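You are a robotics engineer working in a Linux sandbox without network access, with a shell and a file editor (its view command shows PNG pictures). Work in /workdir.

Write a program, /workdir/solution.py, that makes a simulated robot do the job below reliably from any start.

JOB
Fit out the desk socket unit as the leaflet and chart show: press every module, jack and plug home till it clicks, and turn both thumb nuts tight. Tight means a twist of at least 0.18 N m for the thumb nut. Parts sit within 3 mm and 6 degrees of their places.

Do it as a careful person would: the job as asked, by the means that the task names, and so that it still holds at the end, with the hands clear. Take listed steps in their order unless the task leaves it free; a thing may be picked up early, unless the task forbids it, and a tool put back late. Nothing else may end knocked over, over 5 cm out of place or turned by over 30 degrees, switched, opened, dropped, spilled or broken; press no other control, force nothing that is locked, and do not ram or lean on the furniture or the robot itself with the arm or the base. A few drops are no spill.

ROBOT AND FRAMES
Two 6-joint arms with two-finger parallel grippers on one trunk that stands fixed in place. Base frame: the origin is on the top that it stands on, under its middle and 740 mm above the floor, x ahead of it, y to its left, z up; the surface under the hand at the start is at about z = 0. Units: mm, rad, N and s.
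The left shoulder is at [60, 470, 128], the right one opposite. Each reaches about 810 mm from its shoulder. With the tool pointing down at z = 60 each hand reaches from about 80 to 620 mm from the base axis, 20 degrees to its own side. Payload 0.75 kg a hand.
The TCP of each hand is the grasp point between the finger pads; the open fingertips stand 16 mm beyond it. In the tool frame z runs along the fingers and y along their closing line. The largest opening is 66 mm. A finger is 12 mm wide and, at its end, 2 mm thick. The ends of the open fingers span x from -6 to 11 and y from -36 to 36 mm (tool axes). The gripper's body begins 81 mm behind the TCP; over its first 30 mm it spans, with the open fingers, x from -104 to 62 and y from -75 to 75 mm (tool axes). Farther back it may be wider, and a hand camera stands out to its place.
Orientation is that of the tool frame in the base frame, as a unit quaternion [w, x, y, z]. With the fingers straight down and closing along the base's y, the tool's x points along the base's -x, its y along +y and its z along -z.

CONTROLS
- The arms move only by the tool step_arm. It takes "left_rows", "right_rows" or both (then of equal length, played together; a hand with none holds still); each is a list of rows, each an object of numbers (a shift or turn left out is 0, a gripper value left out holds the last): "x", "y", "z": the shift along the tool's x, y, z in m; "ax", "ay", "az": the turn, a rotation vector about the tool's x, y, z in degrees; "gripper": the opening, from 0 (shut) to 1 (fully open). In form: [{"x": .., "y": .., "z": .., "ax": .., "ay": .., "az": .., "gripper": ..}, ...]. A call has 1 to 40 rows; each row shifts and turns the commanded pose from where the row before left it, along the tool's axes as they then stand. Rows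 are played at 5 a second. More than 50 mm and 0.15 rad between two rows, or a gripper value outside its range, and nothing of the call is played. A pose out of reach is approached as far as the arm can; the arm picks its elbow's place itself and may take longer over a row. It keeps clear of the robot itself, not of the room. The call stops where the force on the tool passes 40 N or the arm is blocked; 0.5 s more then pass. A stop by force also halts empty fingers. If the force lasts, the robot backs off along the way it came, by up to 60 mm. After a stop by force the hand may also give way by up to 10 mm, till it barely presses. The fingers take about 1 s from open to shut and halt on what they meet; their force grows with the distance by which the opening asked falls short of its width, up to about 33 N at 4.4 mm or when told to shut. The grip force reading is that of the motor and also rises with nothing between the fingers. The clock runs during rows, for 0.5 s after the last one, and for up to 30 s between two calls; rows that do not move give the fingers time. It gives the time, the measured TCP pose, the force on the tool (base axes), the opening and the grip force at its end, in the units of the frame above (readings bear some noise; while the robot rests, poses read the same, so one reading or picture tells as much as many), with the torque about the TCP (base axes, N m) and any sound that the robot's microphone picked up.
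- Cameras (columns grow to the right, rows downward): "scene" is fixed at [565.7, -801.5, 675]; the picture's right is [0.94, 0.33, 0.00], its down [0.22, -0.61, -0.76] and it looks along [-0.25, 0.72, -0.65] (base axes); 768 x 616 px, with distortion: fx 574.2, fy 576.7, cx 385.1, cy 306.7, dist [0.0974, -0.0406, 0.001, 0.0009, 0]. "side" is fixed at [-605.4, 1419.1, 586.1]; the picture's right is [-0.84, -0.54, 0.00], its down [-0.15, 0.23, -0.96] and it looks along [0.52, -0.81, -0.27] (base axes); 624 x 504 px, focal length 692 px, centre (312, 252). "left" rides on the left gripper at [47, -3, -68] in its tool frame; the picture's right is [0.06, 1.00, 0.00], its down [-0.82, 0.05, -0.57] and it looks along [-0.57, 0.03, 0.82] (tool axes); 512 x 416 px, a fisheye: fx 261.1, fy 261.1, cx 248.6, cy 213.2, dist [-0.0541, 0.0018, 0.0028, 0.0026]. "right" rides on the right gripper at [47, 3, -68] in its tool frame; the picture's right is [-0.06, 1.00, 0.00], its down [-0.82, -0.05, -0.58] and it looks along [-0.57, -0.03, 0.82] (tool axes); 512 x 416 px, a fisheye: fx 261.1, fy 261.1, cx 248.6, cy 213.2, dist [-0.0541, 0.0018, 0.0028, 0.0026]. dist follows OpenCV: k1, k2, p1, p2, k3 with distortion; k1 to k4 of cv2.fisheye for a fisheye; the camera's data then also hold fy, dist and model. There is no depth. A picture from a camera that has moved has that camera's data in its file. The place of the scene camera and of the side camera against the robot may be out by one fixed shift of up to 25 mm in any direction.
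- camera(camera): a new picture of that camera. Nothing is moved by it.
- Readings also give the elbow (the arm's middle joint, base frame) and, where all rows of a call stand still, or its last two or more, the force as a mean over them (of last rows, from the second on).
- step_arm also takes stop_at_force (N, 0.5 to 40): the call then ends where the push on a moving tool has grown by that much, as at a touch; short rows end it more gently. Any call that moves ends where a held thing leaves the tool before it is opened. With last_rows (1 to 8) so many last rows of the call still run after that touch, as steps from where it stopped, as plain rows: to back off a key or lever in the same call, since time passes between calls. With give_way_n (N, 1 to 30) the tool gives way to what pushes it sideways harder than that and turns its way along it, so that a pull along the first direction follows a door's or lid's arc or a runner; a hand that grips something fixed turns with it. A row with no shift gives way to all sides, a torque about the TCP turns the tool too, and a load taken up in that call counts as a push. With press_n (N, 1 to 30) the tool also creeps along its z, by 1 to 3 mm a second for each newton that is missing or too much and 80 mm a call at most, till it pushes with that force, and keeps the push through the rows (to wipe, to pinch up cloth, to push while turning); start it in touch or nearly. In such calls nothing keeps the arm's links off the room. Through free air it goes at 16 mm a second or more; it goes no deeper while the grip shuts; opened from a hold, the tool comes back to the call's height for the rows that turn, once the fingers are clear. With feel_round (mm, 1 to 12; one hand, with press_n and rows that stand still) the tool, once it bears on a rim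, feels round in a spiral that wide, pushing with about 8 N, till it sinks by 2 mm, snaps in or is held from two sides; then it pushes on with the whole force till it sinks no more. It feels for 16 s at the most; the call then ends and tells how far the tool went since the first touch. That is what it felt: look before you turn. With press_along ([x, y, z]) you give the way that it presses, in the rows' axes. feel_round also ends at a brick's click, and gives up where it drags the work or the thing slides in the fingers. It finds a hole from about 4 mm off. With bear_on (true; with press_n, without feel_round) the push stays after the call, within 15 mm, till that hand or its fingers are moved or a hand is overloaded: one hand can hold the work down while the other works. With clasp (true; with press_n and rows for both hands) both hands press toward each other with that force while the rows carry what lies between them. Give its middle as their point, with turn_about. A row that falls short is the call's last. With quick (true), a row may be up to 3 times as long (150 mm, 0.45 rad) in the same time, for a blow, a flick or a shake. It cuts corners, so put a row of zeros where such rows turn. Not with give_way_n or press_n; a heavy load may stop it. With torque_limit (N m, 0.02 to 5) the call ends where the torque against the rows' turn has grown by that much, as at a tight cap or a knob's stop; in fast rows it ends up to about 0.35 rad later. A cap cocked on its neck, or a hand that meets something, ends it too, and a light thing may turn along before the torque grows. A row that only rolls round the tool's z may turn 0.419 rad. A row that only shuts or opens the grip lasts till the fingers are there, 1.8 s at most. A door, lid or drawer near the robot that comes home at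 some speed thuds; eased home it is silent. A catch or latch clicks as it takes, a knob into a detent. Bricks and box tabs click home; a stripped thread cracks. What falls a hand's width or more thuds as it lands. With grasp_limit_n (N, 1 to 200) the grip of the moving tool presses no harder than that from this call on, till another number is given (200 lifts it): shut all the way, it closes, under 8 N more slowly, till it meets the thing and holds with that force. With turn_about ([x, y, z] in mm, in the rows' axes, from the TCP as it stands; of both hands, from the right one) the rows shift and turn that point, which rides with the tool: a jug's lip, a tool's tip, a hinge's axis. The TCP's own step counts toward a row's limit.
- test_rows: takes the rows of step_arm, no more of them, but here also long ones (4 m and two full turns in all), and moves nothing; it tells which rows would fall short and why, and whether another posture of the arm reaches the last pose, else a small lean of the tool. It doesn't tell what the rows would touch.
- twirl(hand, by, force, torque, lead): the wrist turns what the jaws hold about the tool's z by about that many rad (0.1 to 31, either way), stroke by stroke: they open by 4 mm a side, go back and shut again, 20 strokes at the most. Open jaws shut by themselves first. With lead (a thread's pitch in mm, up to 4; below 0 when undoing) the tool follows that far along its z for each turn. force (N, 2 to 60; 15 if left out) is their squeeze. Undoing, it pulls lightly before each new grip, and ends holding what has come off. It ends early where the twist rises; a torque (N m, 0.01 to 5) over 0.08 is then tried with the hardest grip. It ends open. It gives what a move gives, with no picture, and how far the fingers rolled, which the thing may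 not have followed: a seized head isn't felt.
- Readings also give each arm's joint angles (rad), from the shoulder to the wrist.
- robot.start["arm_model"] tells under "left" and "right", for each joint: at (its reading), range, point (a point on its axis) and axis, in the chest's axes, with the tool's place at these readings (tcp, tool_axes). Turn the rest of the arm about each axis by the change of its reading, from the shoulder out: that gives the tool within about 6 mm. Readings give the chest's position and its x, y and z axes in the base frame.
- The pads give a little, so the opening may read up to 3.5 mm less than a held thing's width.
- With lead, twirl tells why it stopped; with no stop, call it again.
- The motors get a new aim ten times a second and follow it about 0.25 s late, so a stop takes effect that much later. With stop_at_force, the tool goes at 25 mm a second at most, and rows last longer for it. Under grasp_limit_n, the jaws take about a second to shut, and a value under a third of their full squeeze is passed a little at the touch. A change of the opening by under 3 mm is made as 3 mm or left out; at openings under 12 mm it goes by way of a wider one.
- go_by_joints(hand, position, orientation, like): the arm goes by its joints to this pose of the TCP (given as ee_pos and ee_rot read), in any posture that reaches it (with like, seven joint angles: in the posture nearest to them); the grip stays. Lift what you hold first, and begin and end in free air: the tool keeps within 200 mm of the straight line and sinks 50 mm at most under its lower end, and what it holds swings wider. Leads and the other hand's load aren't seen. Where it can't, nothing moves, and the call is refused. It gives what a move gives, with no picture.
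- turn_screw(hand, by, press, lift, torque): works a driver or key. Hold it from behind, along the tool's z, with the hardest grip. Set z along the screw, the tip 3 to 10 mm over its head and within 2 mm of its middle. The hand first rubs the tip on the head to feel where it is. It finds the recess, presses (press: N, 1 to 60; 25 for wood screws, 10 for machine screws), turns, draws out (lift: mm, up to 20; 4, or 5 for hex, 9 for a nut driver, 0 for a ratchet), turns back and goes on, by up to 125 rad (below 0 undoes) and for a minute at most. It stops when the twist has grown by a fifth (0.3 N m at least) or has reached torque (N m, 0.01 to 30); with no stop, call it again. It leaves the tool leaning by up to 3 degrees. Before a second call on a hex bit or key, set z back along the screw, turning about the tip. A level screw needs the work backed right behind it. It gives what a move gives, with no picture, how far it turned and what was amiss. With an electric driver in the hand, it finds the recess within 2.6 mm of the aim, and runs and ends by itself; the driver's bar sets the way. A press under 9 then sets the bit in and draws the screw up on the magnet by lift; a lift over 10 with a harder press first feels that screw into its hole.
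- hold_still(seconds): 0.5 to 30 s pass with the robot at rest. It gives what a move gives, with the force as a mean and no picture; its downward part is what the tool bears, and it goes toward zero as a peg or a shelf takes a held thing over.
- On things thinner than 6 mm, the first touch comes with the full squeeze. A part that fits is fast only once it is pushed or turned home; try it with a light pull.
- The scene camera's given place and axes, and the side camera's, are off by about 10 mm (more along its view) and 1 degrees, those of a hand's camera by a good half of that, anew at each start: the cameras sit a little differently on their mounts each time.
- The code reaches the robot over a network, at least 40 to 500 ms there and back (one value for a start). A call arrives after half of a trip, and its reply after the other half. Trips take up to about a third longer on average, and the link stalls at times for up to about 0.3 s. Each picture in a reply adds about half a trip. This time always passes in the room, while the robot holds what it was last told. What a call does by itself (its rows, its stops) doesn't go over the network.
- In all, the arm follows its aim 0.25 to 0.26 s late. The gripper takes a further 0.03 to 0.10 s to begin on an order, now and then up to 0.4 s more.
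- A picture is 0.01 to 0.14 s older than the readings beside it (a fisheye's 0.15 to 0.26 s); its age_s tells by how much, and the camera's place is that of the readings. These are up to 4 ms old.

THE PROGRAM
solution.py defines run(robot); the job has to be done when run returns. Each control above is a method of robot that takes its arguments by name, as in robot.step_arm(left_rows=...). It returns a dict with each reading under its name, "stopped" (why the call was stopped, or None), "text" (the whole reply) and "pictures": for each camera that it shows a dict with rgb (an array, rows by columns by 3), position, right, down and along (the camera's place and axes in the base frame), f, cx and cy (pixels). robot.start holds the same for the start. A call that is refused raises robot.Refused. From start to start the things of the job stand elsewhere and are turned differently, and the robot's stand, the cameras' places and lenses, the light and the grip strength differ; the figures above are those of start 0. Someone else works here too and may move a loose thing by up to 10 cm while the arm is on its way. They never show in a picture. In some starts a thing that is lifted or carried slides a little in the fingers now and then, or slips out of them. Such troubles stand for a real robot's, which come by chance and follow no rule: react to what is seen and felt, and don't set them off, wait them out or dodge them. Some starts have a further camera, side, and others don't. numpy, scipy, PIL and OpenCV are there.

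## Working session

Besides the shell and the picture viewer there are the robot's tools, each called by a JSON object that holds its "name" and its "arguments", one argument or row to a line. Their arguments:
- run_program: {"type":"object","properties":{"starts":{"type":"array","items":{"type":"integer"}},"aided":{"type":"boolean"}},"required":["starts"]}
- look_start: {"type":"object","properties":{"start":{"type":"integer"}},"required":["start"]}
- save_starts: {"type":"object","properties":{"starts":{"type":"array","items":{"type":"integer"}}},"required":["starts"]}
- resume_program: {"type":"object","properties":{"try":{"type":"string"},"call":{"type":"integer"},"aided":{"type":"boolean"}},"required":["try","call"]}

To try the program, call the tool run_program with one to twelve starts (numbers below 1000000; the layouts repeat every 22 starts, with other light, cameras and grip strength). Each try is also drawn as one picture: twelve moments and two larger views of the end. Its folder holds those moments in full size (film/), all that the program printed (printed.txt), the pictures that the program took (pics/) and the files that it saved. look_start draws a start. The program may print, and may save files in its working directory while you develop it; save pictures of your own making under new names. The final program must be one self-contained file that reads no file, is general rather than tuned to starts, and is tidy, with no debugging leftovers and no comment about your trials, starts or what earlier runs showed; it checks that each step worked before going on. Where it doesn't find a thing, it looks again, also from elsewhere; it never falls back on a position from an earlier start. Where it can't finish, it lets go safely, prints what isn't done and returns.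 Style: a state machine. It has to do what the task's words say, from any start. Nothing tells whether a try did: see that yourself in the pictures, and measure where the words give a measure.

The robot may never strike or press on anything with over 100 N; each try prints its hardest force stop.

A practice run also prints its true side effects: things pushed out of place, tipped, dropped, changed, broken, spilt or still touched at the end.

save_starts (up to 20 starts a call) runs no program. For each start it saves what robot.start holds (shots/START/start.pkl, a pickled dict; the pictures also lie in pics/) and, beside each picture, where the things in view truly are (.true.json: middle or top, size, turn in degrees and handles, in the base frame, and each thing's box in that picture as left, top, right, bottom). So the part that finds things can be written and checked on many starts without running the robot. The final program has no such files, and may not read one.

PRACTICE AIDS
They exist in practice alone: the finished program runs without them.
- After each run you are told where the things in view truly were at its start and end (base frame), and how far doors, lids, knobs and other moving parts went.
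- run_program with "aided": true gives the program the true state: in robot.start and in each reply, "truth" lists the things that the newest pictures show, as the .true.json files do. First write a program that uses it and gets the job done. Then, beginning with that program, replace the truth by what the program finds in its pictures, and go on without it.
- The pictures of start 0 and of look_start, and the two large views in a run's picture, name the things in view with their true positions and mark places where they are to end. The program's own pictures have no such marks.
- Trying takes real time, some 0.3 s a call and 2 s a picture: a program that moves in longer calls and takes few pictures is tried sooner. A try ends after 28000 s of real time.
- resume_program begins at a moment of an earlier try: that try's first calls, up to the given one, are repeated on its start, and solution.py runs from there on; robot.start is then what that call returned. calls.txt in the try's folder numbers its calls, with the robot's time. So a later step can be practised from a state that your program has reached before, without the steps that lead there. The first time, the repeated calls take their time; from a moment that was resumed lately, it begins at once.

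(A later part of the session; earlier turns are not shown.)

```bash
cd /workdir && ls -la . src exp runs v | head -120
```

```text
.:
total 48
drwxr-xr-x  9 agent agent 4096 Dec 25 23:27 .
drwxr-xr-x 22 root  root  4096 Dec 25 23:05 ..
drwxr-xr-x  3 agent agent 4096 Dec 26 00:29 exp
drwxr-xr-x  2 agent agent 4096 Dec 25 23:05 pics
drwxr-xr-x 17 agent agent 4096 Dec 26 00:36 runs
drwxr-xr-x 42 agent agent 4096 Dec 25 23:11 shots
-rw-r--r--  1 agent agent  768 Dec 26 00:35 solution.py
drwxr-xr-x  3 agent agent 4096 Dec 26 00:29 src
drwxr-xr-x  3 agent agent 4096 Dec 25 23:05 start0
-rw-r--r--  1 agent agent  296 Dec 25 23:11 util.py
drwxr-xr-x  2 agent agent 4096 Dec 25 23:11 v

exp:
total 356
drwxr-xr-x 3 agent agent   4096 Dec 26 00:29 .
drwxr-xr-x 9 agent agent   4096 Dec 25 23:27 ..
drwxr-xr-x 2 agent agent   4096 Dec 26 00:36 __pycache__
-rw-r--r-- 1 agent agent   1746 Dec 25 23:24 ba.py
-rw-r--r-- 1 agent agent   4366 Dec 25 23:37 base.py
-rw-r--r-- 1 agent agent 115354 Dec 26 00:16 cal.pkl
-rw-r--r-- 1 agent agent   2144 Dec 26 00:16 cal.py
-rw-r--r-- 1 agent agent   1303 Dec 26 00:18 data.py
-rw-r--r-- 1 agent agent   3921 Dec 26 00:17 fing.py
-rw-r--r-- 1 agent agent    900 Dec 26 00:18 fingerP.pkl
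-rw-r--r-- 1 agent agent   2892 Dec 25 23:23 fix.py
-rw-r--r-- 1 agent agent  20968 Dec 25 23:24 fix0.pkl
-rw-r--r-- 1 agent agent    707 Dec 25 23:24 fix2.py
-rw-r--r-- 1 agent agent 123146 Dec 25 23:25 fix3.pkl
-rw-r--r-- 1 agent agent    951 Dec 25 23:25 fix3.py
-rw-r--r-- 1 agent agent   2290 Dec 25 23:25 kin.py
-rw-r--r-- 1 agent agent   6591 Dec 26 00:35 lab.py
-rw-r--r-- 1 agent agent   1966 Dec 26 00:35 lib.py
-rw-r--r-- 1 agent agent   4195 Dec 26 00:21 parts.py
-rw-r--r-- 1 agent agent   1946 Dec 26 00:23 parts2.py
-rw-r--r-- 1 agent agent   1173 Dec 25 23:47 reach.py
-rw-r--r-- 1 agent agent    824 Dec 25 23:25 unitP.pkl
-rw-r--r-- 1 agent agent   1872 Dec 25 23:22 vz.py

runs:
total 68
drwxr-xr-x 17 agent agent 4096 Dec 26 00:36 .
drwxr-xr-x  9 agent agent 4096 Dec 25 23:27 ..
drwxr-xr-x  4 agent agent 4096 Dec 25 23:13 003_start0
drwxr-xr-x  4 agent agent 4096 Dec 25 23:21 004_start0
drwxr-xr-x  4 agent agent 4096 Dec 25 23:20 004_start10
drwxr-xr-x  4 agent agent 4096 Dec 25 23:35 005_start0
drwxr-xr-x  4 agent agent 4096 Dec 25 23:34 005_start22
drwxr-xr-x  4 agent agent 4096 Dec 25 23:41 006_start0
drwxr-xr-x  4 agent agent 4096 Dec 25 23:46 007_start0
drwxr-xr-x  4 agent agent 4096 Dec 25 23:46 007_start1
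drwxr-xr-x  4 agent agent 4096 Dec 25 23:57 008_start0
drwxr-xr-x  4 agent agent 4096 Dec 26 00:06 009_start0
drwxr-xr-x  4 agent agent 4096 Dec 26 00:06 009_start1
drwxr-xr-x  4 agent agent 4096 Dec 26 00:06 009_start10
drwxr-xr-x  4 agent agent 4096 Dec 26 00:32 010_start0
drwxr-xr-x  4 agent agent 4096 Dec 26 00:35 011_start0
drwxr-xr-x  4 agent agent 4096 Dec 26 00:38 012_start0

src:
total 56
drwxr-xr-x 3 agent agent  4096 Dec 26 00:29 .
drwxr-xr-x 9 agent agent  4096 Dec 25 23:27 ..
drwxr-xr-x 2 agent agent  4096 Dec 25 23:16 __pycache__
-rw-r--r-- 1 agent agent  1574 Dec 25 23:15 a_geom.py
-rw-r--r-- 1 agent agent 15693 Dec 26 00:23 b_vision.py
-rw-r--r-- 1 agent agent  6941 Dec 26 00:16 c_arm.py
-rw-r--r-- 1 agent agent  8055 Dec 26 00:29 d_things.py
-rw-r--r-- 1 agent agent  7648 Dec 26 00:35 e_control.py

v:
total 17656
drwxr-xr-x 2 agent agent    4096 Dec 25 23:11 .
drwxr-xr-x 9 agent agent    4096 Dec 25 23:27 ..
-rw-r--r-- 1 agent agent 1834458 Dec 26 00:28 a.png
-rw-r--r-- 1 agent agent 2154832 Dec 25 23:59 b.png
-rw-r--r-- 1 agent agent 1839509 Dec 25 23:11 c.png
-rw-r--r-- 1 agent agent 4129952 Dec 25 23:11 m0.png
-rw-r--r-- 1 agent agent 4031692 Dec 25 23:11 m1.png
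-rw-r--r-- 1 agent agent 4066135 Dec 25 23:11 m2.png
```

```bash
cd /workdir && wc -l src/*.py exp/lab.py exp/lib.py && cat src/a_geom.py src/b_vision.py
```

```text
   76 src/a_geom.py
  318 src/b_vision.py
  147 src/c_arm.py
  202 src/d_things.py
  161 src/e_control.py
   94 exp/lab.py
   26 exp/lib.py
 1024 total
import math
import re

import cv2
import numpy as np
from scipy.spatial.transform import Rotation

HANDS = ("left", "right")
OTHER = {"left": "right", "right": "left"}
EX, EY, EZ = np.eye(3)


# ---------------------------------------------------------------- poses (4 x 4, millimetres)

def rot_x(a):
    c, s = math.cos(a), math.sin(a)
    return np.array([[1, 0, 0], [0, c, -s], [0, s, c]])


def rot_y(a):
    c, s = math.cos(a), math.sin(a)
    return np.array([[c, 0, s], [0, 1, 0], [-s, 0, c]])


def rot_z(a):
    c, s = math.cos(a), math.sin(a)
    return np.array([[c, -s, 0], [s, c, 0], [0, 0, 1]])


def exp_rot(v):
    return cv2.Rodrigues(np.asarray(v, float))[0]


def log_rot(R):
    return Rotation.from_matrix(R).as_rotvec()


def pose(p=(0, 0, 0), R=None):
    T = np.eye(4)
    T[:3, 3] = p
    if R is not None:
        T[:3, :3] = R
    return T


def inv(T):
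    R = T[:3, :3].T
    return pose(-R @ T[:3, 3], R)


def apply(T, P):
    return np.asarray(P, float) @ T[:3, :3].T + T[:3, 3]


def shifted(T, d):
    return pose(T[:3, 3] + d, T[:3, :3])


def nudged(T, x):
    """T shifted by x[:3] and turned about its own origin by x[3:], both in the outer axes."""
    return pose(T[:3, 3] + x[:3], exp_rot(x[3:]) @ T[:3, :3])


def difference(A, B):
    """The nudge that takes B to A."""
    return np.r_[A[:3, 3] - B[:3, 3], log_rot(A[:3, :3] @ B[:3, :3].T)]


def unit(v):
    v = np.asarray(v, float)
    return v / (np.linalg.norm(v, axis=-1, keepdims=True) + 1e-12)


norm = np.linalg.norm
rad = math.radians
DOWN = np.diag([-1.0, 1.0, -1.0])


# ---------------------------------------------------------------- pictures

class View:
    """One picture with its lens. T is the camera's pose (x right, y down, z along)."""

    def __init__(self, picture):
        self.rgb = np.ascontiguousarray(picture["rgb"])
        self.height, self.width = self.rgb.shape[:2]
        self.focal = np.array([picture["f"], picture.get("fy", picture["f"])], float)
        self.centre = np.array([picture["cx"], picture["cy"]], float)
        self.dist = np.array(picture.get("dist", np.zeros(5)), float)
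        self.fisheye = picture.get("model") == "fisheye"
        u, _, vt = np.linalg.svd(np.array([picture["right"], picture["down"], picture["along"]], float).T)
        self.T = pose(picture["position"], u @ vt)
        self.tone = cv2.GaussianBlur(np.log(self.rgb.astype(np.float32) + 24), (0, 0), 0.6)
        self.free = np.zeros((self.height, self.width), np.uint8)
        self.free[3:-3, 3:-3] = 1
        if self.fisheye:
            y, x = np.ogrid[:self.height, :self.width]
            self.free[np.hypot(x - self.centre[0], y - self.centre[1]) > 262] = 0

    def pixels(self, P):
        """Pixels of points given in the camera's axes."""
        k = self.dist
        if self.fisheye:
            r = np.hypot(P[..., 0], P[..., 1]) + 1e-9
            t = np.arctan2(r, P[..., 2])
            s = np.minimum(t * t, 2.0)
            xy = P[..., :2] * (t * (1 + s * (k[0] + s * (k[1] + s * (k[2] + s * k[3])))) / r)[..., None]
        else:
            xy = P[..., :2] / np.maximum(P[..., 2:], 1.0)
            x, y = xy[..., 0], xy[..., 1]
            s = np.minimum(x * x + y * y, 1.2)
            gain = 1 + s * (k[0] + s * (k[1] + s * k[4]))
            xy = np.stack([x * gain + 2 * k[2] * x * y + k[3] * (s + 2 * x * x),
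                           y * gain + 2 * k[3] * x * y + k[2] * (s + 2 * y * y)], -1)
        return xy * self.focal + self.centre

    def project(self, P):
        return self.pixels((np.asarray(P, float) - self.T[:3, 3]) @ self.T[:3, :3])

    def rays(self, uv):
        """Unit rays through pixels, in the outer axes."""
        uv = np.asarray(uv, float).reshape(-1, 1, 2)
        K = np.array([[self.focal[0], 0, self.centre[0]], [0, self.focal[1], self.centre[1]], [0, 0, 1]])
        undo = cv2.fisheye.undistortPoints if self.fisheye else cv2.undistortPoints
        xy = undo(uv, K, self.dist).reshape(-1, 2)
        return unit(np.c_[xy, np.ones(len(xy))]) @ self.T[:3, :3].T

    def on_plane(self, uv, z):
        d = self.rays(uv)
        return self.T[:3, 3] + d * ((z - self.T[2, 3]) / np.minimum(d[:, 2], -1e-3))[:, None]

    def is_free(self, uv):
        u = np.clip(uv[..., 0] + 0.5, 0, self.width - 1).astype(int)
        v = np.clip(uv[..., 1] + 0.5, 0, self.height - 1).astype(int)
        return self.free[v, u] > 0


def sample(image, uv):
    """Bilinear values of an image at pixels of any array shape."""
    flat = np.asarray(uv, np.float32).reshape(-1, 2)
    n = len(flat)
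    padded = np.zeros((-(-max(n, 1) // 256) * 256, 2), np.float32)
    padded[:n] = flat
    out = cv2.remap(image, padded.reshape(-1, 256, 2), None, cv2.INTER_LINEAR, borderMode=cv2.BORDER_REPLICATE)
    return out.reshape(len(padded), -1)[:n].reshape(uv.shape[:-1] + image.shape[2:])


# ---------------------------------------------------------------- shapes

SHARP, CONTOUR, CREASE = range(3)


class Shape:
    """A rigid thing: points on its edges for finding it, and boxes that fill it.

    A sharp edge shows when either of its faces does, a contour when just one does, a crease when both do."""

    def __init__(self, pitch):
        self.pitch = pitch
        self.rows, self.boxes, self.cores = [], [], []

    def edge(self, a, b, n1, n2=None, weight=1.0, style=SHARP):
        a, b = np.array(a, float), np.array(b, float)
        n = max(1, round(norm(b - a) / self.pitch))
        for i in range(n):
            self.rows.append(np.r_[a + (b - a) * (i + 0.5) / n, unit(b - a), n1, n1 if n2 is None else n2, weight, style])

    def solid(self, lo, hi, inset=0.2):
        self.boxes.append(np.array([lo, hi], float))
        self.cores.append(self.boxes[-1] + [[inset], [-inset]])

    def box(self, lo, hi, skip=(), solid=True, radius=0.0, weight=1.0):
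        """A box with its twelve edges, less those of the faces named in skip (as "-z")."""
        corners = np.array([lo, hi], float) + [[radius], [-radius]]
        for axis in range(3):
            i, j = [k for k in range(3) if k != axis]
            for si, sj in ((0, 0), (0, 1), (1, 0), (1, 1)):
                if "-+"[si] + "xyz"[i] in skip or "-+"[sj] + "xyz"[j] in skip:
                    continue
                ends = corners.copy()
                ends[:, i], ends[:, j] = corners[si, i], corners[sj, j]
                n1, n2 = np.eye(3)[i] * (2 * si - 1), np.eye(3)[j] * (2 * sj - 1)
                if not radius:
                    self.edge(*ends, n1, n2, weight)
                    continue
                fan = [n1 * math.cos(a) + n2 * math.sin(a) for a in np.linspace(0, math.pi / 2, 7)]
                for k in (1, 3, 5):
                    self.edge(*(ends + radius * fan[k]), fan[k - 1], fan[k + 1], weight, CONTOUR)
                self.edge(*(ends + radius * fan[3]), n1, n2, weight * 0.3, CREASE)
        if solid:
            self.solid(lo, hi, 0.2 + 0.33 * radius)

    def block(self, sx, sy, z0, z1, **options):
        self.box((-sx / 2, -sy / 2, z0), (sx / 2, sy / 2, z1), **options)

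    def outline(self, points, normal, weight=1.0):
        for a, b in zip(points, np.roll(points, -1, axis=0)):
            self.edge(a, b, normal, weight=weight)

    def rectangle(self, x, y, z, sx, sy, weight=1.0, up=1):
        self.outline([(x + i * sx / 2, y + j * sy / 2, z) for i, j in ((-1, -1), (1, -1), (1, 1), (-1, 1))], EZ * up, weight)

    def circle(self, x, y, z, diameter, weight=1.0, up=1, rim=False):
        n = max(12, round(math.pi * diameter / self.pitch))
        for a in (np.arange(n) + 0.5) * 2 * math.pi / n:
            out = rot_z(a)[:, 0]
            self.rows.append(np.r_[np.array([x, y, z]) + out * diameter / 2, np.cross(EZ, out), EZ * up,
                                   out if rim else EZ * up, weight, SHARP])

    def cylinder(self, x, y, z0, z1, diameter, rims=(1, -1), weight=1.0):
        for up in rims:
            self.circle(x, y, z1 if up > 0 else z0, diameter, weight, up, rim=True)
        step = 2 * math.pi / (24 if diameter > 10 else 12)
        for a in np.arange(0, 2 * math.pi - 1e-6, step):
            p = np.array([x, y, 0]) + rot_z(a)[:, 0] * diameter / 2
            self.edge(p + EZ * z0, p + EZ * z1, rot_z(a - step / 2)[:, 0], rot_z(a + step / 2)[:, 0], weight, CONTOUR)
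        for a in (0.25, 0.6, 0.97, 1.32) if diameter > 10 else (0.785,):
            u, v = math.cos(a) * diameter / 2, math.sin(a) * diameter / 2
            self.solid((x - u, y - v, z0), (x + u, y + v, z1))

    def done(self):
        rows = np.array(self.rows)
        self.points, self.tangents, self.n1, self.n2 = (rows[:, i:i + 3].copy() for i in (0, 3, 6, 9))
        self.weights, self.styles = rows[:, 12].copy(), rows[:, 13].astype(int)
        self.boxes, self.cores = np.array(self.boxes), np.array(self.cores)
        self.lo, self.hi = self.boxes[:, 0].min(0), self.boxes[:, 1].max(0)
        self.middle, self.radius = (self.lo + self.hi) / 2, norm(self.hi - self.lo) / 2
        self.corners = np.concatenate([self.boxes[:, pick, (0, 1, 2)] for pick in np.ndindex(2, 2, 2)])
        del self.rows
        return self

    def facing(self, eye):
        """Which edge points are turned to an eye given in the shape's axes."""
        d = unit(eye - self.points)
        c1, c2 = (d * self.n1).sum(1), (d * self.n2).sum(1)
        return np.choose(self.styles, [np.maximum(c1, c2) > 0.08, (c1 > 0) != (c2 > 0), np.minimum(c1, c2) > 0.15])


def shaded(eye, points, boxes):
    """Which points have one of the boxes between them and the eye (all in the same axes)."""
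    if not len(points):
        return np.zeros(0, bool)
    d = (points - eye).astype(np.float32)
    d[np.abs(d) < 1e-6] = 1e-6
    near, far = np.zeros((len(points), len(boxes)), np.float32), np.ones((len(points), len(boxes)), np.float32)
    lo, hi = (boxes[:, 0] - eye).astype(np.float32), (boxes[:, 1] - eye).astype(np.float32)
    for k in range(3):
        t0, t1 = lo[:, k] / d[:, k:k + 1], hi[:, k] / d[:, k:k + 1]
        near, far = np.maximum(near, np.minimum(t0, t1)), np.minimum(far, np.maximum(t0, t1))
    return (near < far).any(1)


def hidden(view, points, others):
    """Which points lie behind one of the other things, given as (shape, pose)."""
    out = np.zeros(len(points), bool)
    for shape, T in others:
        back = inv(T)
        eye, local = apply(back, view.T[:3, 3]), apply(back, points)
        maybe = np.flatnonzero(shaded(eye, local, np.array([[shape.lo - 1, shape.hi + 1]])))
        out[maybe] |= shaded(eye, local[maybe], shape.cores)
    return out


def seen_points(view, shape, T, others=(), most=400):
    """Indices of the edge points of a shape at T that the view shows."""
    eye = apply(inv(T), view.T[:3, 3])
    index = np.flatnonzero(shape.facing(eye))
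    index = index[view.is_free(view.project(apply(T, shape.points[index])))]
    if len(index) > most * 1.5:
        index = index[np.linspace(0, len(index) - 1, int(most * 1.5)).astype(int)]
    index = index[~shaded(eye, shape.points[index], shape.cores)]
    return index[~hidden(view, apply(T, shape.points[index]), others)]


# ---------------------------------------------------------------- fitting a shape to the edges of pictures

class Edges:
    """The steps of brightness that a view has across the edges of a shape at one pose."""

    def __init__(self, view, shape, T, index, reach):
        self.view = view
        local = shape.points[index]
        P = apply(T, local)
        uv = view.project(P)
        along = view.project(P + shape.tangents[index] @ T[:3, :3].T * 0.2) - uv
        length = norm(along, axis=1)
        along /= length[:, None] + 1e-9
        self.local, self.uv, self.across = local, uv, along[:, ::-1] * (1, -1)
        self.weight = shape.weights[index] * np.minimum(length * 5 * shape.pitch / 2, 1.0)
        self.index = index
        half = int(math.ceil(reach / 0.75)) + 2
        steps = np.arange(-half, half + 1) * 0.75
        grid = uv[:, None] + self.across[:, None] * steps[:, None]
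        profile = sum(sample(view.tone, grid + along[:, None] * s) for s in (-1.2, 0, 1.2)) / 3
        slope = norm(profile[:, 2:] - profile[:, :-2], axis=2) * (view.is_free(grid[:, 1:-1]))
        a, b, c = slope[:, :-2], slope[:, 1:-1], slope[:, 2:]
        peak = np.where((b > a) & (b >= c) & (a > 0) & (c > 0), b, 0)
        offset = steps[2:-2] + 0.75 * np.clip(0.5 * (a - c) / np.minimum(a - 2 * b + c, -1e-6), -0.5, 0.5)
        best = np.argsort(-peak, axis=1)[:, :4]
        self.offset = np.take_along_axis(offset, best, 1)
        strength = np.take_along_axis(peak, best, 1) ** 2
        self.strength = strength / (strength + FAINT ** 2)

    def misfit(self, T, spread):
        """For each point: the way to the likeliest step (pixels), how sure that is, and the pixels' gradient."""
        P = apply(T, self.local)
        uv = self.view.project(P)
        gap = self.offset - ((uv - self.uv) * self.across).sum(1)[:, None]
        trust = self.strength / (1 + (gap / spread) ** 2) ** 2
        pick = trust.argmax(1)[:, None]
        gradient = ((self.view.project(P + np.eye(3)[:, None] * 0.1) - uv) * self.across).sum(2).T * 10
        return np.take_along_axis(gap, pick, 1)[:, 0], np.take_along_axis(trust, pick, 1)[:, 0], gradient, P


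FAINT = 0.07


class Fit:
    """A fitted pose with its score (0 to 1), the weight of edge seen and the information in the pictures."""

    def __init__(self, T, score=0.0, seen=0.0, information=None):
        self.T, self.score, self.seen, self.information = T, score, seen, information


def fit_shape(views, shape, T, firmness, others=(), reaches=(6, 3, 2), anchor=None, most=400):
    """Move a shape from T until its edges lie on those of the views.

    firmness is the information (6 x 6, for a nudge of the pose) that ties it to anchor."""
    anchor = T if anchor is None else anchor
    fit = Fit(T)
    for reach in reaches:
        sets = [Edges(v, shape, T, seen_points(v, shape, T, others, most), reach) for v in views]
        sets = [e for e in sets if len(e.local) > 5]
        if not sets:
            return Fit(T)
        for spread in (reach * 0.7, reach * 0.5, max(reach * 0.35, 0.8)):
            H, g, hit, total = np.zeros((6, 6)), np.zeros(6), 0.0, 0.0
            for edges in sets:
                gap, trust, gradient, P = edges.misfit(T, spread)
                J = np.c_[gradient, np.cross(P - T[:3, 3], gradient)]
                w = trust * edges.weight / max(spread, 1.0) ** 2
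                H += J.T @ (J * w[:, None])
                g += J.T @ (gap * w)
                hit, total = hit + (trust * edges.weight).sum(), total + edges.weight.sum()
            T = nudged(T, np.linalg.solve(H + firmness, g + firmness @ difference(anchor, T)))
        fit = Fit(T, hit / max(total, 1e-6), total, H)
    return fit


def firm(shift, turn, R=None):
    """Information for standard deviations in mm and degrees along the axes R."""
    sd = np.r_[np.broadcast_to(shift, 3), np.radians(np.broadcast_to(turn, 3))]
    both = np.kron(np.eye(2), np.eye(3) if R is None else R)
    return both @ np.diag(1 / sd ** 2) @ both.T


# ---------------------------------------------------------------- searching for a shape

def edge_maps(view):
    """For eight directions, how much each pixel's neighbourhood has an edge that runs that way."""
    if not hasattr(view, "maps"):
        gx, gy = (cv2.Sobel(view.tone, cv2.CV_32F, i, 1 - i, scale=0.19) for i in (1, 0))
        xx, yy, xy = (gx * gx).sum(2), (gy * gy).sum(2), (gx * gy).sum(2)
        power = xx + yy
        level = power / (power + (1.3 * FAINT) ** 2) * view.free
        c, s = (xx - yy) / (power + 1e-9), 2 * xy / (power + 1e-9)
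        maps = [cv2.GaussianBlur(level * (np.maximum(c * math.cos(a) + s * math.sin(a), 0) ** 2 - 0.15), (0, 0), 1.2)
                for a in np.arange(8) * math.pi / 4]
        view.maps = np.pad(np.clip(np.array(maps) * 127, -127, 127).astype(np.int8), ((0, 0), (PAD, PAD), (PAD, PAD)))
    return view.maps


PAD = 40


def scan(view, shape, T, index, radius, stride=2):
    """Slide a shape's outline over the picture: the best score and the pose, shifted level, that goes with it."""
    maps = edge_maps(view)
    P = apply(T, shape.points[index])
    uv = view.project(P)
    along = view.project(P + shape.tangents[index] @ T[:3, :3].T * 0.2) - uv
    weight = shape.weights[index] * np.minimum(norm(along, axis=1) * 2.5 * shape.pitch, 1.0)
    way = np.round(np.arctan2(-along[:, 0], along[:, 1]) / (math.pi / 8)).astype(int) % 8
    u = np.clip(uv[:, 0] + 0.5, 0, view.width - 1).astype(int) + PAD
    v = np.clip(uv[:, 1] + 0.5, 0, view.height - 1).astype(int) + PAD
    steps = np.arange(-(radius // stride), radius // stride + 1) * stride
    du, dv = (a.ravel() for a in np.meshgrid(steps, steps))
    rows, columns = maps.shape[1:]
    values = maps.ravel()[((way * rows + v) * columns + u)[:, None] + (dv * columns + du)]
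    scores = weight.astype(np.float32) @ values / (127 * weight.sum() + 1e-6)
    best = scores.argmax()
    middle = P[norm(uv - np.median(uv, 0), axis=1).argmin()]
    moved = view.on_plane(view.project(middle) + (du[best], dv[best]), middle[2])[0]
    return float(scores[best]), shifted(T, moved - middle)
```

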